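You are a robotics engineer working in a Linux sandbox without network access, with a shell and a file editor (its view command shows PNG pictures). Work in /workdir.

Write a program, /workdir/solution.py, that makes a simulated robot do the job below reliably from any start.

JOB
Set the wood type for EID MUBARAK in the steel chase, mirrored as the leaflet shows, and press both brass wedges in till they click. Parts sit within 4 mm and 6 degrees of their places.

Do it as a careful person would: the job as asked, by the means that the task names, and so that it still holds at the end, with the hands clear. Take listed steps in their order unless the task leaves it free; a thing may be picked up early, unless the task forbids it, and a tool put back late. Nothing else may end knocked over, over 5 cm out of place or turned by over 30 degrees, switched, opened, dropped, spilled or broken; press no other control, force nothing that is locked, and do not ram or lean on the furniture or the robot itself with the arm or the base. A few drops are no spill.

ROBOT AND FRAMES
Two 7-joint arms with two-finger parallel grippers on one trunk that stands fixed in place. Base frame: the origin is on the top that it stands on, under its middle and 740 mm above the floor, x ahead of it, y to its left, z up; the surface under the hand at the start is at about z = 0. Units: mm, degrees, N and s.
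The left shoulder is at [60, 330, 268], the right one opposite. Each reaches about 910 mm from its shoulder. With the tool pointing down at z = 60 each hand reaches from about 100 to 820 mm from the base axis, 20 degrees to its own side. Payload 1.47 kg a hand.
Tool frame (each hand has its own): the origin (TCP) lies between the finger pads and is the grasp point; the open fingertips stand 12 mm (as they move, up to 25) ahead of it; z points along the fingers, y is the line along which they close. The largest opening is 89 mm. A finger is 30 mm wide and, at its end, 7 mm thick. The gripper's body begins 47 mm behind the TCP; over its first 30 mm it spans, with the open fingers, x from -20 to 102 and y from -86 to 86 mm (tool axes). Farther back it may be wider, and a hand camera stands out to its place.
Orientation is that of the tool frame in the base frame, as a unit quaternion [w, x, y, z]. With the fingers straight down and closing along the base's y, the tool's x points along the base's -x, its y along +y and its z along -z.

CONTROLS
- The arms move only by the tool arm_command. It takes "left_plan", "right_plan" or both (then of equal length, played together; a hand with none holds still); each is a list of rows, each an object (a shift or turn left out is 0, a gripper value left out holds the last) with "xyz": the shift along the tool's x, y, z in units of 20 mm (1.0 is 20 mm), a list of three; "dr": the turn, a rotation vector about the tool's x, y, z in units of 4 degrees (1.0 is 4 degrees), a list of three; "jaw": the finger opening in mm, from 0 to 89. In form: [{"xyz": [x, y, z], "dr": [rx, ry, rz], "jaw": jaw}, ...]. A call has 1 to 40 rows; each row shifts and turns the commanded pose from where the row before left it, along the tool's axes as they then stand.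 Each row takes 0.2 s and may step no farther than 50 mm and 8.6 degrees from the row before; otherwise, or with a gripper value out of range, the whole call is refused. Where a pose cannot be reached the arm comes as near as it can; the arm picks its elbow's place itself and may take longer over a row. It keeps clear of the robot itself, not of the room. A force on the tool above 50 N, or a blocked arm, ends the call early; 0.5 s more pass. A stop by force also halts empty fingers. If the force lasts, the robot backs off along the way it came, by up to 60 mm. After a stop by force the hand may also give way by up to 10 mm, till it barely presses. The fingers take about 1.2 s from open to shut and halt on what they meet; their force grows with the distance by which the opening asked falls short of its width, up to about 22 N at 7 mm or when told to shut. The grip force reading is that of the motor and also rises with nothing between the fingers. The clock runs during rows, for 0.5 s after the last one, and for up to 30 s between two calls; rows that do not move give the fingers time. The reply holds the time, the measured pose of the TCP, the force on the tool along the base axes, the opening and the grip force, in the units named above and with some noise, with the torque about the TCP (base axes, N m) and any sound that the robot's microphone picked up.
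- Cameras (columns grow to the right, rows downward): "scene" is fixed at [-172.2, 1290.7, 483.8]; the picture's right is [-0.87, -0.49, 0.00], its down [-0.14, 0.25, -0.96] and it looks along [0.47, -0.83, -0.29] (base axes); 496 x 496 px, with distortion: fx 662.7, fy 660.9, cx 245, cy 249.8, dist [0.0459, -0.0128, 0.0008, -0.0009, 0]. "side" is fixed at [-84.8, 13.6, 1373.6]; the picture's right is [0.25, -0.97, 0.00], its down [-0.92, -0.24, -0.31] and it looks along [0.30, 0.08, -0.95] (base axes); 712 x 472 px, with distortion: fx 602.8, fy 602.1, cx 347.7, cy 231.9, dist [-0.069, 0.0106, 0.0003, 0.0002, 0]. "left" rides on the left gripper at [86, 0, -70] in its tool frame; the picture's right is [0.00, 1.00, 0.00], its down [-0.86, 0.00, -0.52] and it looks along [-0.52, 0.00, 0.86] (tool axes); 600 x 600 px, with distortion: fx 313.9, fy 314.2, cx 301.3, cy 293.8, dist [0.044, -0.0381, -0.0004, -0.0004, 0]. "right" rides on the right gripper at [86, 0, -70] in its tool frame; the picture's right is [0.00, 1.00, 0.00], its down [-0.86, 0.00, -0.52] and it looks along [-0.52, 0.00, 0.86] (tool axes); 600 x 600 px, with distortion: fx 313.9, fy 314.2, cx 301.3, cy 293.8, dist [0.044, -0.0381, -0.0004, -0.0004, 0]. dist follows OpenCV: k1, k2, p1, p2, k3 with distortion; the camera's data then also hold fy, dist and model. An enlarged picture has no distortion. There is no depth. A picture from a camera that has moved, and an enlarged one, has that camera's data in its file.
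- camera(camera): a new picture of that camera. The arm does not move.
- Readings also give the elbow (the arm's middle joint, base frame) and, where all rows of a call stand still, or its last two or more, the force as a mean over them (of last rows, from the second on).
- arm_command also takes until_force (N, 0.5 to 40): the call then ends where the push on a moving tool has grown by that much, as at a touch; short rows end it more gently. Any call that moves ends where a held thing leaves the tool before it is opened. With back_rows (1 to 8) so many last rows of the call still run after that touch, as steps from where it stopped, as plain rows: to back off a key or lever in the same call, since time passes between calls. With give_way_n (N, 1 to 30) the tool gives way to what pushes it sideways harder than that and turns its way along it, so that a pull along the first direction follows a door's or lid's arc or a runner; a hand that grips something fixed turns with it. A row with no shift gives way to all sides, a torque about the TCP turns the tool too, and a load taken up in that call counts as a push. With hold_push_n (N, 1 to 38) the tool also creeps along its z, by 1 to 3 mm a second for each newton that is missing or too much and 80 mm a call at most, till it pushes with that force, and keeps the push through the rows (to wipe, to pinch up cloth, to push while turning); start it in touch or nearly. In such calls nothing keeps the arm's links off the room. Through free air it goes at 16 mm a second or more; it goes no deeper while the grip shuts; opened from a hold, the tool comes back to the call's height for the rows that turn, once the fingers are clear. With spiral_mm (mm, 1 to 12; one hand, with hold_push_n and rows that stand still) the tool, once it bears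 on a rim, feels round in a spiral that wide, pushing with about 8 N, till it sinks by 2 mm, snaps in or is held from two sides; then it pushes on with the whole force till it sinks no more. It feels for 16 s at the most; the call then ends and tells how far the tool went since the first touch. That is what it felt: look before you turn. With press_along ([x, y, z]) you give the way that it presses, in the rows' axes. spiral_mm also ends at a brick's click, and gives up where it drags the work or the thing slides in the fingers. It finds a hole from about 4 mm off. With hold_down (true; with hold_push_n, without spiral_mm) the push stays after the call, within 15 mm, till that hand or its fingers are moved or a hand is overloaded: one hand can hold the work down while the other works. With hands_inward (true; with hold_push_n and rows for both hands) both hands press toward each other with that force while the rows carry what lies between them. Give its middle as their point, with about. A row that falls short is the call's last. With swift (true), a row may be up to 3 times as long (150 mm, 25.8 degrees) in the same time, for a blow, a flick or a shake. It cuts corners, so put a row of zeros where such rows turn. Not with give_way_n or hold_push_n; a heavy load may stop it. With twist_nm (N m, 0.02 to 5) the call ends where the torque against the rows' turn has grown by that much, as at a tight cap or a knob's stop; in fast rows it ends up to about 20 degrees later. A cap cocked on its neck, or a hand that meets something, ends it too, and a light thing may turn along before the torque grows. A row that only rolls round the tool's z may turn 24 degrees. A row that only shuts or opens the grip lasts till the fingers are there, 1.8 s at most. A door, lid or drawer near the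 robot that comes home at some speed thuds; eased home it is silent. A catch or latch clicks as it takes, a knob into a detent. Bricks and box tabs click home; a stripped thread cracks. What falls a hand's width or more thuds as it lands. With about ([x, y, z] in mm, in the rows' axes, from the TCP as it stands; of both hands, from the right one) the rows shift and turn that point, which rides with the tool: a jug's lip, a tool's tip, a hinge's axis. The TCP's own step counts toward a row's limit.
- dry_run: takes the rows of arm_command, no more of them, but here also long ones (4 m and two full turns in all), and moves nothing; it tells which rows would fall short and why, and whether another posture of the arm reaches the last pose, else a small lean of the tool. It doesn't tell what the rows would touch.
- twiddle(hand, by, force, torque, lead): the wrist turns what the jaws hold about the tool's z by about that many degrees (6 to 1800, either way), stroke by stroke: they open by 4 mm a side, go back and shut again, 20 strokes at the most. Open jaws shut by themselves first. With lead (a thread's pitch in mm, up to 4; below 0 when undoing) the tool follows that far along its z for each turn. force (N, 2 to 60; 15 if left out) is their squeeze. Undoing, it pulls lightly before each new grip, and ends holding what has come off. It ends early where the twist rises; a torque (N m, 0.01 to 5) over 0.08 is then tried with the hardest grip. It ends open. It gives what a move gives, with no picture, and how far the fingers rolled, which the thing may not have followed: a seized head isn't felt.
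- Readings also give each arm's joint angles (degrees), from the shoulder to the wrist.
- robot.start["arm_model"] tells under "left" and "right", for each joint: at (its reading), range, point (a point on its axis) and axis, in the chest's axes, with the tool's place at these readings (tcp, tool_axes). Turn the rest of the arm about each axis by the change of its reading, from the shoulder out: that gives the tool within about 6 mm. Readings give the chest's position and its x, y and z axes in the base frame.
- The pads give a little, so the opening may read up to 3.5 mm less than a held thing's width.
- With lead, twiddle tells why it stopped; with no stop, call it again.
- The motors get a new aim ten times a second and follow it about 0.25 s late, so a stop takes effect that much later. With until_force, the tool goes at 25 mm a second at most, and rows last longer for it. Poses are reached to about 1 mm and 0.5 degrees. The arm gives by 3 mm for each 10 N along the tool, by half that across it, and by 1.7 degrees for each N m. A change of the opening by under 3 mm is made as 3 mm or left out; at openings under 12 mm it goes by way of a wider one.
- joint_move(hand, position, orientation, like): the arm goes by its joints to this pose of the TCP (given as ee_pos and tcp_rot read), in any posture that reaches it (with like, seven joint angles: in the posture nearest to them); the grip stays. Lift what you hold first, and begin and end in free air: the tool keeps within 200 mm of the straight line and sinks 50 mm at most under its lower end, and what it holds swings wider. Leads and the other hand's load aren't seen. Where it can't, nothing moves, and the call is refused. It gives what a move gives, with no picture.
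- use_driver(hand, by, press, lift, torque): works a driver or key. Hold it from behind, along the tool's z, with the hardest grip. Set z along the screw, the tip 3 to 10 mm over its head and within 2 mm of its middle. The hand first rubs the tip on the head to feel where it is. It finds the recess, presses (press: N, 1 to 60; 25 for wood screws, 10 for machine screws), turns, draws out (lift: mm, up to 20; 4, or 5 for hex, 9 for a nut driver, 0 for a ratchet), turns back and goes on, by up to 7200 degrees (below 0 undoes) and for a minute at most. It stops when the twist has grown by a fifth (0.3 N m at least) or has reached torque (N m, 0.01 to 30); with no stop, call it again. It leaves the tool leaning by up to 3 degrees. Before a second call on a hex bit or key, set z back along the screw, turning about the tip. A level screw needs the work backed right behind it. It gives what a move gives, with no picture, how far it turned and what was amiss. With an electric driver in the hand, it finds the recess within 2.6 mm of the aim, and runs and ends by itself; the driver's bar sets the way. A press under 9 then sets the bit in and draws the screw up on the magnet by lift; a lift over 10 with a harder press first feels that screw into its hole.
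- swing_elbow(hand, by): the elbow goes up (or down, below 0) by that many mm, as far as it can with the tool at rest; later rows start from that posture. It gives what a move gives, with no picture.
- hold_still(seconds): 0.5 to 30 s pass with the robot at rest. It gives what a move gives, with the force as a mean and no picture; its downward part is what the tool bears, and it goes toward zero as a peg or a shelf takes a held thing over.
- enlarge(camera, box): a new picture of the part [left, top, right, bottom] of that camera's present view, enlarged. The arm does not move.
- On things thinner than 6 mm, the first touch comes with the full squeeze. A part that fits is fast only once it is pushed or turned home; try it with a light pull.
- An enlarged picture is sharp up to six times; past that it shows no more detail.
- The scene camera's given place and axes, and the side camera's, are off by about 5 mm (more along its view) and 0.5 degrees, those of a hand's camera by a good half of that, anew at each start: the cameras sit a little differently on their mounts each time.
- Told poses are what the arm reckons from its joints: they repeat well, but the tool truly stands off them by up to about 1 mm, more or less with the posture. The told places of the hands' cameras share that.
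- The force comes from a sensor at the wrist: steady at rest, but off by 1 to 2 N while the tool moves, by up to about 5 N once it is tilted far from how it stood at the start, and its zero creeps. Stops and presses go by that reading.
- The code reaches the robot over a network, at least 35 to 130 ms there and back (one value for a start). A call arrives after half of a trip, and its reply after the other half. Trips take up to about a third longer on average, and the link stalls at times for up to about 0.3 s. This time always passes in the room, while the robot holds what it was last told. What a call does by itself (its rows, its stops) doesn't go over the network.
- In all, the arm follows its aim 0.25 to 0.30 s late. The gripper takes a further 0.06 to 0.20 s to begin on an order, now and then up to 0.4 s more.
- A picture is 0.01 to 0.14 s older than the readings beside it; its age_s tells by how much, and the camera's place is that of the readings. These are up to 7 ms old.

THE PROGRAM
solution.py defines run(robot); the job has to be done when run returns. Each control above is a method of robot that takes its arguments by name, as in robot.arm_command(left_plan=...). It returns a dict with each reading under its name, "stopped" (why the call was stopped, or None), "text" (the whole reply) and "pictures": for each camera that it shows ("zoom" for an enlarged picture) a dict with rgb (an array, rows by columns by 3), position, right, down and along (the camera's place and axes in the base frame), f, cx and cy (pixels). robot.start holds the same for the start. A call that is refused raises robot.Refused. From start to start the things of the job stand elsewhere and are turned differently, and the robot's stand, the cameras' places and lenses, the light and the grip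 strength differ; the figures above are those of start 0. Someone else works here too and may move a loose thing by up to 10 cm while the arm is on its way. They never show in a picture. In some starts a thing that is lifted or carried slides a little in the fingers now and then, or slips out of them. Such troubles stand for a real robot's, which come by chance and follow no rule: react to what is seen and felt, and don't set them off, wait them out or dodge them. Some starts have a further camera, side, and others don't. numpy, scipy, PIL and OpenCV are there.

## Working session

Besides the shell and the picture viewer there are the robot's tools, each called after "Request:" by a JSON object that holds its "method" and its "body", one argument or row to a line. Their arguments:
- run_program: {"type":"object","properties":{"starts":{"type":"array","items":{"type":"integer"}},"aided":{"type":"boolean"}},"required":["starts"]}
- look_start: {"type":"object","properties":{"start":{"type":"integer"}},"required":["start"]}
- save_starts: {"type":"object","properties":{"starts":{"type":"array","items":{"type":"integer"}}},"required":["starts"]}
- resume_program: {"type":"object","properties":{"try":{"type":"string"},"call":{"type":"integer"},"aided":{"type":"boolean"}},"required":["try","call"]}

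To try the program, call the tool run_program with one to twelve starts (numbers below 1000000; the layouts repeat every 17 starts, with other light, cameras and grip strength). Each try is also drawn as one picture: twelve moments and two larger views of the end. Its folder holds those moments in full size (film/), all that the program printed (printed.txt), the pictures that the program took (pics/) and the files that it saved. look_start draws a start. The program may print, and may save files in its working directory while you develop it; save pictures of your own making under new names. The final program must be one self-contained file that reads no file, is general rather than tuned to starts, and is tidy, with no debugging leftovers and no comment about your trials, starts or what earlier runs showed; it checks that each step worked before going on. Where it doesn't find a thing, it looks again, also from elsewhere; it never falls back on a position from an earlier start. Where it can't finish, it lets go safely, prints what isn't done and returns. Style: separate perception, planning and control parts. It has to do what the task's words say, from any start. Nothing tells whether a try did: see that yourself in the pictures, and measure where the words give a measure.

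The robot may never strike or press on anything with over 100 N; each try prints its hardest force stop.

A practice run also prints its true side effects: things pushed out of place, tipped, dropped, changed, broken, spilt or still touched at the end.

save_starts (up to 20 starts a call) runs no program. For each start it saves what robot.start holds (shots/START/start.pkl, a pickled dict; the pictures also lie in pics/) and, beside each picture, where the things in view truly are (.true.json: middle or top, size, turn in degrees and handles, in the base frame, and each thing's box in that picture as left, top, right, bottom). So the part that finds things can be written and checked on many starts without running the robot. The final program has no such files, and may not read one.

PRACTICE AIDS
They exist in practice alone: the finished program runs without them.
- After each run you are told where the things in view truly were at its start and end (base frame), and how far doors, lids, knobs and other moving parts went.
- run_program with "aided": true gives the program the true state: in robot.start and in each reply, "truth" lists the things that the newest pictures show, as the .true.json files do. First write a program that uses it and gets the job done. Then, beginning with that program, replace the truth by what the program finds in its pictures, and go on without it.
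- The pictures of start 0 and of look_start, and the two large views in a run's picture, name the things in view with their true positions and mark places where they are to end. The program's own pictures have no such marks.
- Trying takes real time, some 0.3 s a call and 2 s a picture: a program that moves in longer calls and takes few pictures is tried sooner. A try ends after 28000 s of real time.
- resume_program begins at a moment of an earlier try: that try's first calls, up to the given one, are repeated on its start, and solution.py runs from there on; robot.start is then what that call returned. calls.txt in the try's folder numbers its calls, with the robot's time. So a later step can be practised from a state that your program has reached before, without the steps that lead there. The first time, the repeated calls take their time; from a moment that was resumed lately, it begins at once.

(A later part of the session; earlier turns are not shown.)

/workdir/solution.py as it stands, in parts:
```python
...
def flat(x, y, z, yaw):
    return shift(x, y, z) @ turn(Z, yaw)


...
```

Request:
{"method": "run_program", "body": {
  "starts": [147,148,149,150,151,152,153,154,155,156,157,158]
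}}

```text
start 147: the program ran to its end; ended at 564 s after 364 calls; force stops 0; side effects: none; picture: runs/037_start147/film.png
truly, at the start (base frame, mm): steel type chase middle [356.0, 0.0, 8.0], turned -87.0 degrees; crescent type block middle [476.0, -235.0, 20.0], turned 101.0 degrees; letter e type block middle [470.0, 64.0, 12.0], turned -44.0 degrees; letter i type block middle [439.0, -354.0, 12.0], turned 108.0 degrees; letter d type block middle [186.0, 97.0, 12.0], turned 85.0 degrees; star type block middle [230.0, 294.0, 18.0], turned -20.0 degrees; letter m type block middle [101.0, -76.0, 12.0], turned 77.0 degrees; letter u type block middle [445.0, 333.0, 12.0], turned 178.0 degrees; letter b type block middle [175.0, -1.0, 12.0], turned 29.0 degrees; letter a type block middle [355.0, -248.0, 20.0], turned 62.0 degrees; letter r type block middle [471.0, 226.0, 20.0], turned 12.0 degrees; letter a type block middle [472.0, -39.0, 12.0], turned 56.0 degrees; letter k type block middle [356.0, 319.0, 12.0], turned -66.0 degrees; brass wedge middle [126.0, 157.0, 8.0], turned 27.0 degrees; brass wedge middle [432.0, -170.0, 16.0], turned 62.0 degrees; type leaflet middle [619.0, -10.0, 133.0], turned -90.0 degrees
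truly, at the end (base frame, mm): steel type chase middle [356.0, -1.0, 8.0], turned -87.0 degrees; crescent type block middle [387.0, -54.0, 17.0], turned -87.0 degrees; letter e type block middle [386.0, -28.0, 17.0], turned -87.0 degrees; letter i type block middle [385.0, -10.0, 17.0], turned -87.0 degrees; letter d type block middle [384.0, 10.0, 17.0], turned -87.0 degrees; star type block middle [382.0, 39.0, 17.0], turned -87.0 degrees; letter m type block middle [333.0, -93.0, 17.0], turned -87.0 degrees; letter u type block middle [331.0, -62.0, 17.0], turned -87.0 degrees; letter b type block middle [330.0, -36.0, 17.0], turned -87.0 degrees; letter a type block middle [325.0, 46.0, 17.0], turned -87.0 degrees; letter r type block middle [327.0, 19.0, 17.0], turned -87.0 degrees; letter a type block middle [329.0, -9.0, 17.0], turned -87.0 degrees; letter k type block middle [324.0, 76.0, 17.0], turned -87.0 degrees; brass wedge middle [323.0, 99.0, 15.0], turned -88.0 degrees; brass wedge middle [381.0, 64.0, 15.0], turned 93.0 degrees; type board middle [345.0, 218.0, 4.0], turned -90.0 degrees
Done: the type is set and both wedges are pressed home.

start 148: the program ran to its end; ended at 501 s after 346 calls; force stops 0; side effects: none; picture: runs/037_start148/film.png
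truly, at the start (base frame, mm): steel type chase middle [504.0, 412.0, 8.0], turned -44.0 degrees; crescent type block middle [266.0, 54.0, 12.0], turned -76.0 degrees; letter e type block middle [693.0, 633.0, 12.0], turned 89.0 degrees; letter i type block middle [625.0, 247.0, 12.0], turned -155.0 degrees; letter d type block middle [668.0, 295.0, 12.0], turned -119.0 degrees; star type block middle [608.0, 461.0, 20.0], turned 11.0 degrees; letter m type block middle [526.0, 225.0, 12.0], turned -119.0 degrees; letter u type block middle [324.0, 382.0, 12.0], turned -12.0 degrees; letter b type block middle [436.0, 95.0, 20.0], turned -15.0 degrees; letter a type block middle [234.0, 431.0, 12.0], turned -9.0 degrees; letter r type block middle [569.0, 172.0, 12.0], turned 89.0 degrees; letter a type block middle [434.0, 265.0, 12.0], turned -134.0 degrees; letter k type block middle [453.0, 628.0, 12.0], turned -141.0 degrees; brass wedge middle [640.0, 661.0, 8.0], turned 88.0 degrees; brass wedge middle [323.0, 220.0, 16.0], turned 111.0 degrees; type board middle [377.0, 138.0, 4.0], turned -139.0 degrees
truly, at the end (base frame, mm): steel type chase middle [504.0, 412.0, 8.0], turned -44.0 degrees; crescent type block middle [563.0, 393.0, 17.0], turned -44.0 degrees; letter e type block middle [544.0, 412.0, 17.0], turned -44.0 degrees; letter i type block middle [532.0, 424.0, 17.0], turned 136.0 degrees; letter d type block middle [518.0, 438.0, 17.0], turned -44.0 degrees; star type block middle [496.0, 459.0, 17.0], turned -44.0 degrees; letter m type block middle [550.0, 328.0, 17.0], turned -44.0 degrees; letter u type block middle [528.0, 350.0, 17.0], turned -44.0 degrees; letter b type block middle [509.0, 368.0, 17.0], turned -44.0 degrees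; letter a type block middle [450.0, 426.0, 17.0], turned -44.0 degrees; letter r type block middle [470.0, 407.0, 17.0], turned -44.0 degrees; letter a type block middle [490.0, 387.0, 17.0], turned -44.0 degrees; letter k type block middle [429.0, 446.0, 17.0], turned -44.0 degrees; brass wedge middle [479.0, 476.0, 15.0], turned -44.0 degrees; brass wedge middle [412.0, 463.0, 15.0], turned -44.0 degrees; type board middle [681.0, 476.0, 4.0], turned -135.0 degrees
The R did not lie as expected; trying again.
Done: the type is set and both wedges are pressed home.

start 149: the program ran to its end; ended at 566 s after 395 calls; force stops 0; side effects: none; picture: runs/037_start149/film.png
truly, at the start (base frame, mm): steel type chase middle [345.0, 190.0, 8.0], turned -90.0 degrees; crescent type block middle [357.0, -155.0, 12.0], turned -17.0 degrees; letter e type block middle [204.0, 253.0, 12.0], turned -32.0 degrees; letter i type block middle [586.0, -65.0, 12.0], turned 155.0 degrees; letter d type block middle [212.0, 434.0, 20.0], turned 154.0 degrees; star type block middle [134.0, 459.0, 12.0], turned 73.0 degrees; letter m type block middle [252.0, -12.0, 20.0], turned -76.0 degrees; letter u type block middle [232.0, 518.0, 12.0], turned -97.0 degrees; letter b type block middle [313.0, 20.0, 20.0], turned 173.0 degrees; letter a type block middle [231.0, 165.0, 12.0], turned -36.0 degrees; letter r type block middle [476.0, 285.0, 12.0], turned 85.0 degrees; letter a type block middle [473.0, 23.0, 20.0], turned -72.0 degrees; letter k type block middle [418.0, 442.0, 20.0], turned 53.0 degrees; brass wedge middle [459.0, 227.0, 8.0], turned 154.0 degrees; brass wedge middle [229.0, 105.0, 8.0], turned 143.0 degrees; type leaflet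 middle [619.0, 190.0, 133.0], turned -90.0 degrees
truly, at the end (base frame, mm): steel type chase middle [345.0, 190.0, 8.0], turned -90.0 degrees; crescent type block middle [373.0, 135.0, 17.0], turned -90.0 degrees; letter e type block middle [373.0, 161.0, 17.0], turned -90.0 degrees; letter i type block middle [373.0, 179.0, 17.0], turned -90.0 degrees; letter d type block middle [373.0, 198.0, 17.0], turned -90.0 degrees; star type block middle [373.0, 228.0, 17.0], turned -90.0 degrees; letter m type block middle [317.0, 99.0, 17.0], turned -90.0 degrees; letter u type block middle [317.0, 130.0, 17.0], turned -90.0 degrees; letter b type block middle [317.0, 156.0, 17.0], turned -90.0 degrees; letter a type block middle [317.0, 183.0, 17.0], turned -90.0 degrees; letter r type block middle [317.0, 211.0, 17.0], turned -90.0 degrees; letter a type block middle [317.0, 238.0, 17.0], turned -90.0 degrees; letter k type block middle [317.0, 268.0, 17.0], turned -90.0 degrees; brass wedge middle [373.0, 253.0, 15.0], turned -90.0 degrees; brass wedge middle [317.0, 291.0, 15.0], turned -90.0 degrees; type board middle [341.0, 405.0, 4.0], turned -90.0 degrees
Done: the type is set and both wedges are pressed home.

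start 150: the program ran to its end; ended at 673 s after 457 calls; force stops 0; side effects: none; picture: runs/037_start150/film.png
truly, at the start (base frame, mm): steel type chase middle [328.0, 182.0, 8.0], turned -90.0 degrees; crescent type block middle [216.0, 81.0, 12.0], turned -170.0 degrees; letter e type block middle [141.0, 508.0, 12.0], turned 95.0 degrees; letter i type block middle [396.0, -88.0, 20.0], turned 96.0 degrees; letter d type block middle [445.0, 285.0, 12.0], turned 136.0 degrees; star type block middle [531.0, 528.0, 12.0], turned -33.0 degrees; letter m type block middle [135.0, -136.0, 12.0], turned 176.0 degrees; letter u type block middle [193.0, 147.0, 12.0], turned 26.0 degrees; letter b type block middle [240.0, -5.0, 20.0], turned -163.0 degrees; letter a type block middle [305.0, -126.0, 15.0], turned -106.0 degrees; letter r type block middle [350.0, 446.0, 20.0], turned -10.0 degrees; letter a type block middle [321.0, -182.0, 12.0], turned 164.0 degrees; letter k type block middle [153.0, 227.0, 12.0], turned 124.0 degrees; brass wedge middle [534.0, 442.0, 8.0], turned 4.0 degrees; brass wedge middle [444.0, 91.0, 8.0], turned -150.0 degrees; type board middle [345.0, -38.0, 4.0], turned -90.0 degrees
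truly, at the end (base frame, mm): steel type chase middle [328.0, 182.0, 8.0], turned -90.0 degrees; crescent type block middle [356.0, 126.0, 17.0], turned -90.0 degrees; letter e type block middle [356.0, 153.0, 17.0], turned -90.0 degrees; letter i type block middle [356.0, 170.0, 17.0], turned -90.0 degrees; letter d type block middle [356.0, 190.0, 17.0], turned -90.0 degrees; star type block middle [356.0, 219.0, 17.0], turned -90.0 degrees; letter m type block middle [300.0, 90.0, 17.0], turned -90.0 degrees; letter u type block middle [300.0, 122.0, 17.0], turned -90.0 degrees; letter b type block middle [300.0, 148.0, 17.0], turned -90.0 degrees; letter a type block middle [300.0, 175.0, 17.0], turned -90.0 degrees; letter r type block middle [300.0, 202.0, 17.0], turned -90.0 degrees; letter a type block middle [301.0, 230.0, 17.0], turned -90.0 degrees; letter k type block middle [300.0, 259.0, 17.0], turned -90.0 degrees; brass wedge middle [301.0, 283.0, 15.0], turned -90.0 degrees; brass wedge middle [356.0, 244.0, 15.0], turned -90.0 degrees; type board middle [345.0, 418.0, 4.0], turned -90.0 degrees
The I slipped out of the fingers; trying again.
The I slipped out of the fingers; trying again.
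Done: the type is set and both wedges are pressed home.

start 151: the program ran to its end; ended at 597 s after 402 calls; force stops 0; side effects: none; picture: runs/037_start151/film.png
truly, at the start (base frame, mm): steel type chase middle [344.0, 206.0, 8.0], turned 2.0 degrees; crescent type block middle [310.0, 79.0, 12.0], turned 90.0 degrees; letter e type block middle [188.0, 406.0, 12.0], turned -38.0 degrees; letter i type block middle [272.0, -138.0, 12.0], turned 105.0 degrees; letter d type block middle [134.0, 225.0, 12.0], turned 124.0 degrees; star type block middle [112.0, 471.0, 12.0], turned 124.0 degrees; letter m type block middle [136.0, -29.0, 12.0], turned 82.0 degrees; letter u type block middle [285.0, 532.0, 12.0], turned 173.0 degrees; letter b type block middle [250.0, -75.0, 20.0], turned 139.0 degrees; letter a type block middle [489.0, -43.0, 16.0], turned 6.0 degrees; letter r type block middle [412.0, 502.0, 16.0], turned -15.0 degrees; letter a type block middle [380.0, -130.0, 12.0], turned 23.0 degrees; letter k type block middle [273.0, 473.0, 20.0], turned -107.0 degrees; brass wedge middle [307.0, 335.0, 10.0], turned -113.0 degrees; brass wedge middle [129.0, 54.0, 8.0], turned -147.0 degrees; type leaflet middle [602.0, 218.0, 133.0], turned -93.0 degrees
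truly, at the end (base frame, mm): steel type chase middle [344.0, 206.0, 8.0], turned 2.0 degrees; crescent type block middle [399.0, 236.0, 17.0], turned 2.0 degrees; letter e type block middle [372.0, 235.0, 17.0], turned 2.0 degrees; letter i type block middle [355.0, 235.0, 17.0], turned 2.0 degrees; letter d type block middle [335.0, 234.0, 17.0], turned 2.0 degrees; star type block middle [306.0, 233.0, 17.0], turned 2.0 degrees; letter m type block middle [437.0, 181.0, 17.0], turned 2.0 degrees; letter u type block middle [405.0, 180.0, 17.0], turned 2.0 degrees; letter b type block middle [379.0, 180.0, 17.0], turned 2.0 degrees; letter a type block middle [352.0, 178.0, 17.0], turned 2.0 degrees; letter r type block middle [324.0, 177.0, 17.0], turned 2.0 degrees; letter a type block middle [297.0, 176.0, 17.0], turned 2.0 degrees; letter k type block middle [267.0, 176.0, 17.0], turned 2.0 degrees; brass wedge middle [280.0, 232.0, 15.0], turned 2.0 degrees; brass wedge middle [244.0, 175.0, 15.0], turned 2.0 degrees; type leaflet middle [602.0, 218.0, 133.0], turned -93.0 degrees
Done: the type is set and both wedges are pressed home.

start 152: the program ran to its end; ended at 614 s after 416 calls; force stops 0; side effects: none; picture: runs/037_start152/film.png
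truly, at the start (base frame, mm): steel type chase middle [367.0, 27.0, 8.0], turned -179.0 degrees; crescent type block middle [455.0, -111.0, 12.0], turned -173.0 degrees; letter e type block middle [549.0, 295.0, 12.0], turned -99.0 degrees; letter i type block middle [94.0, -197.0, 12.0], turned -79.0 degrees; letter d type block middle [486.0, 144.0, 15.0], turned 162.0 degrees; star type block middle [364.0, 296.0, 17.0], turned -179.0 degrees; letter m type block middle [333.0, -119.0, 12.0], turned -113.0 degrees; letter u type block middle [126.0, 149.0, 12.0], turned 45.0 degrees; letter b type block middle [219.0, -329.0, 15.0], turned -159.0 degrees; letter a type block middle [252.0, -118.0, 12.0], turned 105.0 degrees; letter r type block middle [160.0, 224.0, 12.0], turned -3.0 degrees; letter a type block middle [170.0, 41.0, 12.0], turned 115.0 degrees; letter k type block middle [374.0, 229.0, 20.0], turned -87.0 degrees; brass wedge middle [479.0, 249.0, 15.0], turned 0.0 degrees; brass wedge middle [346.0, -298.0, 16.0], turned 28.0 degrees; type board middle [354.0, -246.0, 4.0], turned -84.0 degrees
truly, at the end (base frame, mm): steel type chase middle [367.0, 27.0, 8.0], turned -179.0 degrees; crescent type block middle [312.0, -2.0, 17.0], turned -179.0 degrees; letter e type block middle [339.0, -1.0, 17.0], turned -179.0 degrees; letter i type block middle [356.0, -1.0, 17.0], turned 1.0 degrees; letter d type block middle [376.0, -1.0, 17.0], turned -179.0 degrees; star type block middle [406.0, 0.0, 17.0], turned -179.0 degrees; letter m type block middle [276.0, 53.0, 17.0], turned -179.0 degrees; letter u type block middle [307.0, 54.0, 17.0], turned -179.0 degrees; letter b type block middle [333.0, 55.0, 17.0], turned -179.0 degrees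; letter a type block middle [415.0, 56.0, 17.0], turned -179.0 degrees; letter r type block middle [388.0, 55.0, 17.0], turned -179.0 degrees; letter a type block middle [360.0, 55.0, 17.0], turned -179.0 degrees; letter k type block middle [445.0, 56.0, 17.0], turned -180.0 degrees; brass wedge middle [468.0, 56.0, 15.0], turned -179.0 degrees; brass wedge middle [431.0, 0.0, 15.0], turned 1.0 degrees; type leaflet middle [611.0, -26.0, 133.0], turned -90.0 degrees
The wedge slipped out of the fingers; trying again.
The A slipped out of the fingers; trying again.
The R slipped out of the fingers; trying again.
Done: the type is set and both wedges are pressed home.

start 153: the program ran to its end; ended at 817 s after 530 calls; force stops 0; side effects: none; picture: runs/037_start153/film.png
truly, at the start (base frame, mm): steel type chase middle [264.0, 226.0, 8.0], turned 4.0 degrees; crescent type block middle [524.0, -71.0, 12.0], turned 82.0 degrees; letter e type block middle [131.0, 420.0, 12.0], turned 150.0 degrees; letter i type block middle [335.0, -202.0, 12.0], turned 22.0 degrees; letter d type block middle [315.0, 347.0, 20.0], turned -38.0 degrees; star type block middle [458.0, 395.0, 20.0], turned 93.0 degrees; letter m type block middle [406.0, -23.0, 20.0], turned -110.0 degrees; letter u type block middle [518.0, 507.0, 12.0], turned -161.0 degrees; letter b type block middle [279.0, 84.0, 12.0], turned 96.0 degrees; letter a type block middle [468.0, 93.0, 12.0], turned 140.0 degrees; letter r type block middle [444.0, 181.0, 12.0], turned -58.0 degrees; letter a type block middle [425.0, -93.0, 20.0], turned 131.0 degrees; letter k type block middle [293.0, 388.0, 20.0], turned -5.0 degrees; brass wedge middle [341.0, 527.0, 8.0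], turned 80.0 degrees; brass wedge middle [458.0, 256.0, 8.0], turned 166.0 degrees; type board middle [354.0, 403.0, 4.0], turned -90.0 degrees
truly, at the end (base frame, mm): steel type chase middle [264.0, 226.0, 8.0], turned 4.0 degrees; crescent type block middle [317.0, 258.0, 17.0], turned 4.0 degrees; letter e type block middle [291.0, 256.0, 17.0], turned 4.0 degrees; letter i type block middle [273.0, 254.0, 17.0], turned 4.0 degrees; letter d type block middle [254.0, 253.0, 17.0], turned 4.0 degrees; star type block middle [224.0, 251.0, 17.0], turned 4.0 degrees; letter m type block middle [357.0, 205.0, 17.0], turned 4.0 degrees; letter u type block middle [326.0, 203.0, 17.0], turned 4.0 degrees; letter b type block middle [300.0, 201.0, 17.0], turned 4.0 degrees; letter a type block middle [273.0, 198.0, 17.0], turned 4.0 degrees; letter r type block middle [245.0, 196.0, 17.0], turned 4.0 degrees; letter a type block middle [218.0, 194.0, 17.0], turned 4.0 degrees; letter k type block middle [189.0, 192.0, 17.0], turned 4.0 degrees; brass wedge middle [165.0, 190.0, 15.0], turned -176.0 degrees; brass wedge middle [199.0, 249.0, 15.0], turned 4.0 degrees; type board middle [354.0, 403.0, 4.0], turned -90.0 degrees
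The E slipped out of the fingers; trying again.
The wedge slipped out of the fingers; trying again.
The wedge slipped out of the fingers; trying again.
The wedge slipped out of the fingers; trying again.
Done: the type is set and both wedges are pressed home.

start 154: the program ran to its end; ended at 626 s after 391 calls; force stops 0; side effects: none; picture: runs/037_start154/film.png
truly, at the start (base frame, mm): steel type chase middle [329.0, 98.0, 8.0], turned -92.0 degrees; crescent type block middle [458.0, -8.0, 12.0], turned 17.0 degrees; letter e type block middle [473.0, 420.0, 16.0], turned 123.0 degrees; letter i type block middle [435.0, 181.0, 12.0], turned 121.0 degrees; letter d type block middle [193.0, 173.0, 12.0], turned -97.0 degrees; star type block middle [116.0, 138.0, 12.0], turned 154.0 degrees; letter m type block middle [338.0, -266.0, 12.0], turned -129.0 degrees; letter u type block middle [396.0, 333.0, 20.0], turned 173.0 degrees; letter b type block middle [527.0, -170.0, 12.0], turned 78.0 degrees; letter a type block middle [244.0, -181.0, 20.0], turned 93.0 degrees; letter r type block middle [262.0, 421.0, 20.0], turned 118.0 degrees; letter a type block middle [455.0, 81.0, 12.0], turned -115.0 degrees; letter k type block middle [201.0, -8.0, 12.0], turned 123.0 degrees; brass wedge middle [434.0, 278.0, 16.0], turned 65.0 degrees; brass wedge middle [492.0, 196.0, 8.0], turned 19.0 degrees; type leaflet middle [619.0, 90.0, 133.0], turned -90.0 degrees
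truly, at the end (base frame, mm): steel type chase middle [329.0, 98.0, 8.0], turned -92.0 degrees; crescent type block middle [355.0, 42.0, 17.0], turned -92.0 degrees; letter e type block middle [356.0, 68.0, 17.0], turned -92.0 degrees; letter i type block middle [357.0, 86.0, 17.0], turned -92.0 degrees; letter d type block middle [358.0, 105.0, 17.0], turned -92.0 degrees; star type block middle [359.0, 135.0, 17.0], turned -92.0 degrees; letter m type block middle [298.0, 8.0, 17.0], turned -92.0 degrees; letter u type block middle [299.0, 39.0, 17.0], turned -92.0 degrees; letter b type block middle [300.0, 65.0, 17.0], turned -92.0 degrees; letter a type block middle [303.0, 148.0, 17.0], turned -92.0 degrees; letter r type block middle [302.0, 120.0, 17.0], turned -92.0 degrees; letter a type block middle [301.0, 92.0, 17.0], turned -92.0 degrees; letter k type block middle [304.0, 177.0, 17.0], turned -92.0 degrees; brass wedge middle [360.0, 160.0, 15.0], turned -92.0 degrees; brass wedge middle [305.0, 200.0, 15.0], turned -92.0 degrees; type board middle [329.0, -152.0, 4.0], turned -89.0 degrees
truly, parts that move: light switch rocker turns from -7 (shut) to 7 (open) degrees: 7 at the start, 7 to 7 on the way, 7 at the end
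Done: the type is set and both wedges are pressed home.

start 155: the program ran to its end; ended at 626 s after 423 calls; force stops 0; side effects: none; picture: runs/037_start155/film.png
truly, at the start (base frame, mm): steel type chase middle [379.0, -12.0, 8.0], turned -103.0 degrees; crescent type block middle [170.0, -296.0, 12.0], turned -76.0 degrees; letter e type block middle [330.0, 194.0, 20.0], turned -152.0 degrees; letter i type block middle [179.0, -78.0, 12.0], turned -151.0 degrees; letter d type block middle [179.0, 144.0, 12.0], turned -167.0 degrees; star type block middle [513.0, 326.0, 12.0], turned 72.0 degrees; letter m type block middle [222.0, 21.0, 12.0], turned 71.0 degrees; letter u type block middle [148.0, 254.0, 12.0], turned -50.0 degrees; letter b type block middle [241.0, -39.0, 12.0], turned 68.0 degrees; letter a type block middle [495.0, -264.0, 16.0], turned -29.0 degrees; letter r type block middle [565.0, 249.0, 12.0], turned -156.0 degrees; letter a type block middle [126.0, -19.0, 12.0], turned -42.0 degrees; letter k type block middle [463.0, 253.0, 20.0], turned 109.0 degrees; brass wedge middle [227.0, 242.0, 16.0], turned -51.0 degrees; brass wedge middle [273.0, -310.0, 16.0], turned 166.0 degrees; type board middle [350.0, -253.0, 4.0], turned -87.0 degrees
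truly, at the end (base frame, mm): steel type chase middle [379.0, -12.0, 8.0], turned -103.0 degrees; crescent type block middle [394.0, -72.0, 17.0], turned -103.0 degrees; letter e type block middle [400.0, -46.0, 17.0], turned -103.0 degrees; letter i type block middle [404.0, -29.0, 17.0], turned 77.0 degrees; letter d type block middle [408.0, -10.0, 17.0], turned -103.0 degrees; star type block middle [415.0, 19.0, 17.0], turned -103.0 degrees; letter m type block middle [331.0, -94.0, 17.0], turned -103.0 degrees; letter u type block middle [338.0, -64.0, 17.0], turned -103.0 degrees; letter b type block middle [344.0, -38.0, 17.0], turned -103.0 degrees; letter a type block middle [363.0, 42.0, 17.0], turned -103.0 degrees; letter r type block middle [357.0, 15.0, 17.0], turned -103.0 degrees; letter a type block middle [350.0, -12.0, 17.0], turned -103.0 degrees; letter k type block middle [370.0, 70.0, 17.0], turned -103.0 degrees; brass wedge middle [421.0, 43.0, 15.0], turned -103.0 degrees; brass wedge middle [375.0, 93.0, 15.0], turned 77.0 degrees; type leaflet middle [619.0, -10.0, 133.0], turned -90.0 degrees
The M was not gripped; trying again.
Done: the type is set and both wedges are pressed home.

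start 156: the program ran to its end; ended at 537 s after 373 calls; force stops 0; side effects: none; picture: runs/037_start156/film.png
truly, at the start (base frame, mm): steel type chase middle [330.0, 1.0, 8.0], turned -88.0 degrees; crescent type block middle [185.0, 8.0, 12.0], turned 84.0 degrees; letter e type block middle [429.0, 318.0, 20.0], turned 48.0 degrees; letter i type block middle [468.0, -187.0, 12.0], turned 176.0 degrees; letter d type block middle [150.0, 79.0, 12.0], turned 171.0 degrees; star type block middle [207.0, 133.0, 12.0], turned 124.0 degrees; letter m type block middle [376.0, -372.0, 12.0], turned -25.0 degrees; letter u type block middle [135.0, 266.0, 12.0], turned 58.0 degrees; letter b type block middle [380.0, -293.0, 20.0], turned -42.0 degrees; letter a type block middle [281.0, -199.0, 20.0], turned -38.0 degrees; letter r type block middle [439.0, 89.0, 12.0], turned -173.0 degrees; letter a type block middle [306.0, -292.0, 20.0], turned 84.0 degrees; letter k type block middle [452.0, 262.0, 20.0], turned -167.0 degrees; brass wedge middle [212.0, -62.0, 8.0], turned 21.0 degrees; brass wedge middle [459.0, -53.0, 8.0], turned -93.0 degrees; type board middle [282.0, -255.0, 4.0], turned -79.0 degrees
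truly, at the end (base frame, mm): steel type chase middle [330.0, 1.0, 8.0], turned -88.0 degrees; crescent type block middle [360.0, -54.0, 17.0], turned -88.0 degrees; letter e type block middle [359.0, -27.0, 17.0], turned -88.0 degrees; letter i type block middle [358.0, -10.0, 17.0], turned -88.0 degrees; letter d type block middle [358.0, 10.0, 17.0], turned -88.0 degrees; star type block middle [357.0, 39.0, 17.0], turned -88.0 degrees; letter m type block middle [305.0, -91.0, 17.0], turned -88.0 degrees; letter u type block middle [304.0, -60.0, 17.0], turned -88.0 degrees; letter b type block middle [303.0, -34.0, 17.0], turned -88.0 degrees; letter a type block middle [302.0, -7.0, 17.0], turned -88.0 degrees; letter r type block middle [301.0, 21.0, 17.0], turned -88.0 degrees; letter a type block middle [300.0, 49.0, 17.0], turned -88.0 degrees; letter k type block middle [299.0, 79.0, 17.0], turned -88.0 degrees; brass wedge middle [299.0, 101.0, 15.0], turned -88.0 degrees; brass wedge middle [356.0, 65.0, 15.0], turned -88.0 degrees; type board middle [343.0, 261.0, 4.0], turned -91.0 degrees
The A was not gripped; trying again.
Done: the type is set and both wedges are pressed home.

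start 157: the program ran to its end; ended at 597 s after 394 calls; force stops 0; side effects: none; picture: runs/037_start157/film.png
truly, at the start (base frame, mm): steel type chase middle [345.0, -10.0, 8.0], turned -90.0 degrees; crescent type block middle [519.0, -300.0, 12.0], turned -26.0 degrees; letter e type block middle [193.0, -7.0, 12.0], turned 90.0 degrees; letter i type block middle [165.0, -98.0, 12.0], turned -52.0 degrees; letter d type block middle [416.0, 315.0, 12.0], turned -48.0 degrees; star type block middle [465.0, 104.0, 12.0], turned 144.0 degrees; letter m type block middle [150.0, -244.0, 12.0], turned 80.0 degrees; letter u type block middle [485.0, 177.0, 17.0], turned 127.0 degrees; letter b type block middle [232.0, -115.0, 12.0], turned -146.0 degrees; letter a type block middle [325.0, -211.0, 20.0], turned 116.0 degrees; letter r type block middle [237.0, 329.0, 12.0], turned 166.0 degrees; letter a type block middle [262.0, -326.0, 16.0], turned -123.0 degrees; letter k type block middle [95.0, 143.0, 12.0], turned 123.0 degrees; brass wedge middle [184.0, 116.0, 8.0], turned 114.0 degrees; brass wedge middle [392.0, -297.0, 16.0], turned -99.0 degrees; type leaflet middle [615.0, -13.0, 133.0], turned -90.0 degrees
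truly, at the end (base frame, mm): steel type chase middle [345.0, -10.0, 8.0], turned -90.0 degrees; crescent type block middle [373.0, -65.0, 17.0], turned -90.0 degrees; letter e type block middle [373.0, -38.0, 17.0], turned -89.0 degrees; letter i type block middle [373.0, -21.0, 17.0], turned 91.0 degrees; letter d type block middle [373.0, -1.0, 17.0], turned -90.0 degrees; star type block middle [373.0, 29.0, 17.0], turned -90.0 degrees; letter m type block middle [317.0, -101.0, 17.0], turned -90.0 degrees; letter u type block middle [317.0, -70.0, 17.0], turned -90.0 degrees; letter b type block middle [317.0, -44.0, 17.0], turned -90.0 degrees; letter a type block middle [317.0, -17.0, 17.0], turned -90.0 degrees; letter r type block middle [317.0, 11.0, 17.0], turned -90.0 degrees; letter a type block middle [317.0, 39.0, 17.0], turned -90.0 degrees; letter k type block middle [317.0, 68.0, 17.0], turned -90.0 degrees; brass wedge middle [373.0, 53.0, 15.0], turned -90.0 degrees; brass wedge middle [317.0, 91.0, 15.0], turned -90.0 degrees; type board middle [345.0, 218.0, 4.0], turned -90.0 degrees
The A did not lie as expected; trying again.
Done: the type is set and both wedges are pressed home.

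start 158: the program ran to its end; ended at 546 s after 354 calls; force stops 0; side effects: none; picture: runs/037_start158/film.png
truly, at the start (base frame, mm): steel type chase middle [199.0, 143.0, 8.0], turned -88.0 degrees; crescent type block middle [324.0, -44.0, 20.0], turned 74.0 degrees; letter e type block middle [353.0, 120.0, 12.0], turned 90.0 degrees; letter i type block middle [150.0, -173.0, 12.0], turned -113.0 degrees; letter d type block middle [383.0, 323.0, 20.0], turned 14.0 degrees; star type block middle [375.0, 445.0, 18.0], turned 56.0 degrees; letter m type block middle [139.0, -38.0, 12.0], turned -147.0 degrees; letter u type block middle [84.0, 442.0, 12.0], turned 39.0 degrees; letter b type block middle [377.0, -197.0, 12.0], turned 15.0 degrees; letter a type block middle [397.0, 59.0, 12.0], turned 57.0 degrees; letter r type block middle [318.0, 243.0, 12.0], turned -11.0 degrees; letter a type block middle [193.0, -100.0, 20.0], turned 109.0 degrees; letter k type block middle [364.0, 188.0, 12.0], turned -87.0 degrees; brass wedge middle [303.0, 492.0, 8.0], turned 160.0 degrees; brass wedge middle [328.0, 34.0, 8.0], turned -167.0 degrees; type board middle [295.0, -88.0, 4.0], turned -90.0 degrees
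truly, at the end (base frame, mm): steel type chase middle [199.0, 143.0, 8.0], turned -88.0 degrees; crescent type block middle [229.0, 89.0, 17.0], turned -88.0 degrees; letter e type block middle [229.0, 115.0, 17.0], turned -88.0 degrees; letter i type block middle [227.0, 133.0, 17.0], turned 92.0 degrees; letter d type block middle [227.0, 152.0, 17.0], turned -88.0 degrees; star type block middle [226.0, 182.0, 17.0], turned -88.0 degrees; letter m type block middle [175.0, 50.0, 17.0], turned -88.0 degrees; letter u type block middle [174.0, 82.0, 17.0], turned -88.0 degrees; letter b type block middle [173.0, 108.0, 17.0], turned -88.0 degrees; letter a type block middle [169.0, 191.0, 17.0], turned -88.0 degrees; letter r type block middle [170.0, 163.0, 17.0], turned -88.0 degrees; letter a type block middle [171.0, 135.0, 17.0], turned -88.0 degrees; letter k type block middle [168.0, 220.0, 17.0], turned -88.0 degrees; brass wedge middle [167.0, 243.0, 15.0], turned -87.0 degrees; brass wedge middle [225.0, 207.0, 15.0], turned -88.0 degrees; type board middle [295.0, -88.0, 4.0], turned -90.0 degrees
Done: the type is set and both wedges are pressed home.
```

```bash
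cd /workdir; python3 - <<'EOF'
import numpy as np, solution as s
D={147:"356 -1 -87|387 -54 -87|386 -28 -87|385 -10 -87|384 10 -87|382 39 -87|333 -93 -87|331 -62 -87|330 -36 -87|325 46 -87|327 19 -87|329 -9 -87|324 76 -87|323 99 -88|381 64 93",
148:"504 412 -44|563 393 -44|544 412 -44|532 424 136|518 438 -44|496 459 -44|550 328 -44|528 350 -44|509 368 -44|450 426 -44|470 407 -44|490 387 -44|429 446 -44|479 476 -44|412 463 -44",
149:"345 190 -90|373 135 -90|373 161 -90|373 179 -90|373 198 -90|373 228 -90|317 99 -90|317 130 -90|317 156 -90|317 183 -90|317 211 -90|317 238 -90|317 268 -90|373 253 -90|317 291 -90",
150:"328 182 -90|356 126 -90|356 153 -90|356 170 -90|356 190 -90|356 219 -90|300 90 -90|300 122 -90|300 148 -90|300 175 -90|300 202 -90|301 230 -90|300 259 -90|301 283 -90|356 244 -90",
151:"344 206 2|399 236 2|372 235 2|355 235 2|335 234 2|306 233 2|437 181 2|405 180 2|379 180 2|352 178 2|324 177 2|297 176 2|267 176 2|280 232 2|244 175 2",
152:"367 27 -179|312 -2 -179|339 -1 -179|356 -1 1|376 -1 -179|406 0 -179|276 53 -179|307 54 -179|333 55 -179|415 56 -179|388 55 -179|360 55 -179|445 56 -180|468 56 -179|431 0 1",
153:"264 226 4|317 258 4|291 256 4|273 254 4|254 253 4|224 251 4|357 205 4|326 203 4|300 201 4|273 198 4|245 196 4|218 194 4|189 192 4|165 190 -176|199 249 4",
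154:"329 98 -92|355 42 -92|356 68 -92|357 86 -92|358 105 -92|359 135 -92|298 8 -92|299 39 -92|300 65 -92|303 148 -92|302 120 -92|301 92 -92|304 177 -92|360 160 -92|305 200 -92",
155:"379 -12 -103|394 -72 -103|400 -46 -103|404 -29 77|408 -10 -103|415 19 -103|331 -94 -103|338 -64 -103|344 -38 -103|363 42 -103|357 15 -103|350 -12 -103|370 70 -103|421 43 -103|375 93 77",
156:"330 1 -88|360 -54 -88|359 -27 -88|358 -10 -88|358 10 -88|357 39 -88|305 -91 -88|304 -60 -88|303 -34 -88|302 -7 -88|301 21 -88|300 49 -88|299 79 -88|299 101 -88|356 65 -88",
157:"345 -10 -90|373 -65 -90|373 -38 -89|373 -21 91|373 -1 -90|373 29 -90|317 -101 -90|317 -70 -90|317 -44 -90|317 -17 -90|317 11 -90|317 39 -90|317 68 -90|373 53 -90|317 91 -90",
158:"199 143 -88|229 89 -88|229 115 -88|227 133 92|227 152 -88|226 182 -88|175 50 -88|174 82 -88|173 108 -88|169 191 -88|170 163 -88|171 135 -88|168 220 -88|167 243 -87|225 207 -88"}
K="crescent E I D star M U B A R A K wedge wedge".split()
for n,d in D.items():
    v=[list(map(float,p.split())) for p in d.split('|')]; C=s.flat(v[0][0],v[0][1],0,v[0][2]); e=[];a=[];used=set()
    for k,(x,y,yaw) in zip(K,v[1:]):
        dist,i=min((np.hypot(*((C@t.pose)[:2,3]-(x,y))),i) for i,t in enumerate(s.SLOTS) if t.kind==k); used.add(i)
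        m=180 if k in('I','wedge') else 360
        e.append(dist); a.append(abs((yaw-v[0][2]+m/2)%m-m/2))
    print(n,len(used),'max off %.1f mm, %.0f deg'%(max(e),max(a)))
EOF
cmp solution.py runs/037_start158/solution.py && echo same
```

```text
147 14 max off 1.2 mm, 1 deg
148 14 max off 1.7 mm, 0 deg
149 14 max off 1.7 mm, 0 deg
150 14 max off 2.3 mm, 0 deg
151 14 max off 2.0 mm, 0 deg
152 14 max off 1.2 mm, 1 deg
153 14 max off 2.2 mm, 0 deg
154 14 max off 1.4 mm, 0 deg
155 14 max off 1.6 mm, 0 deg
156 14 max off 2.0 mm, 0 deg
157 14 max off 1.3 mm, 1 deg
158 14 max off 1.3 mm, 1 deg
same
```

View /workdir/runs/037_start153/film.png

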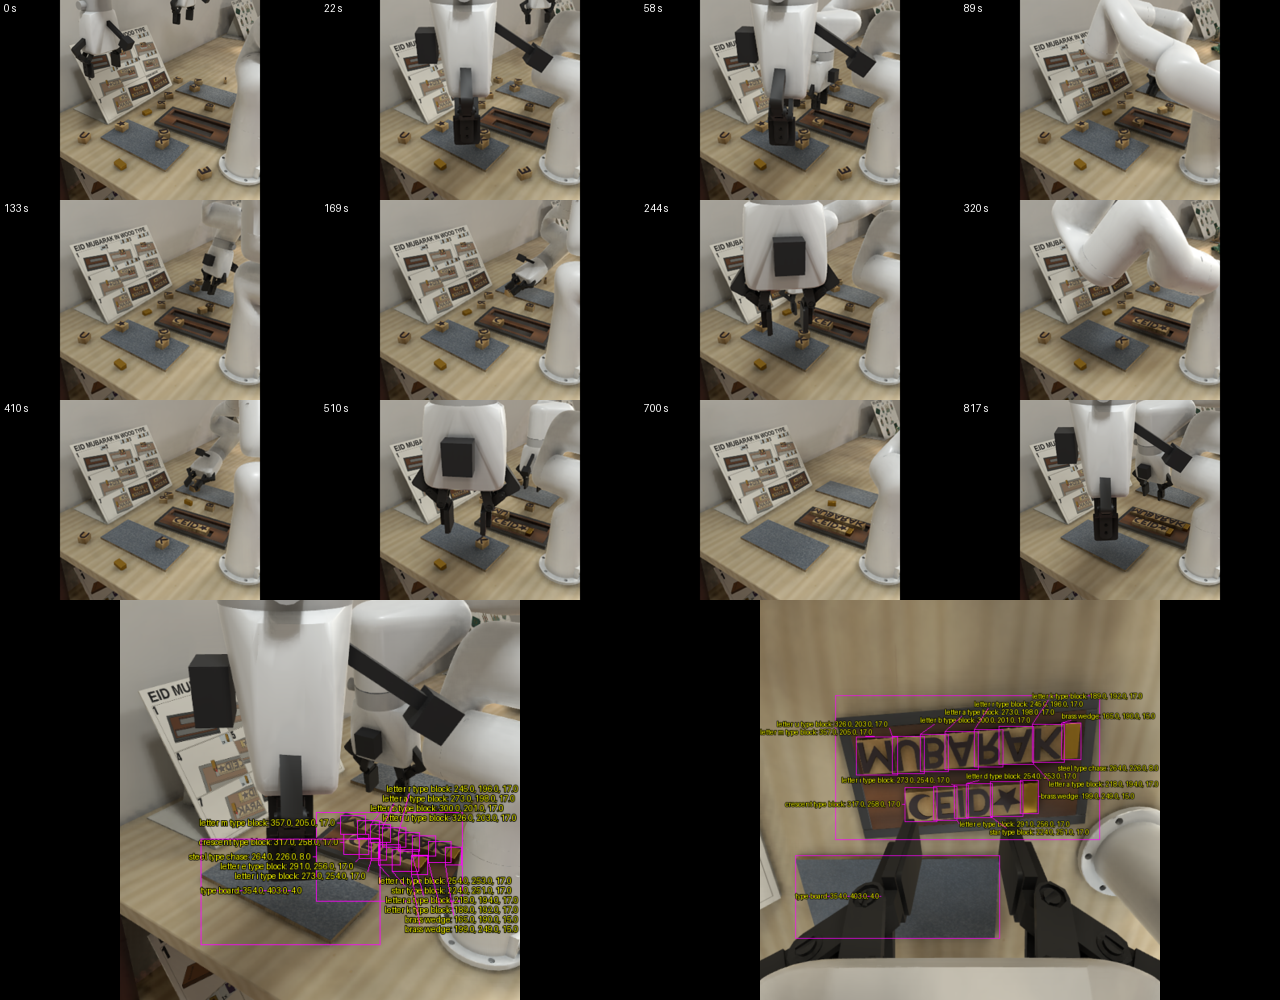

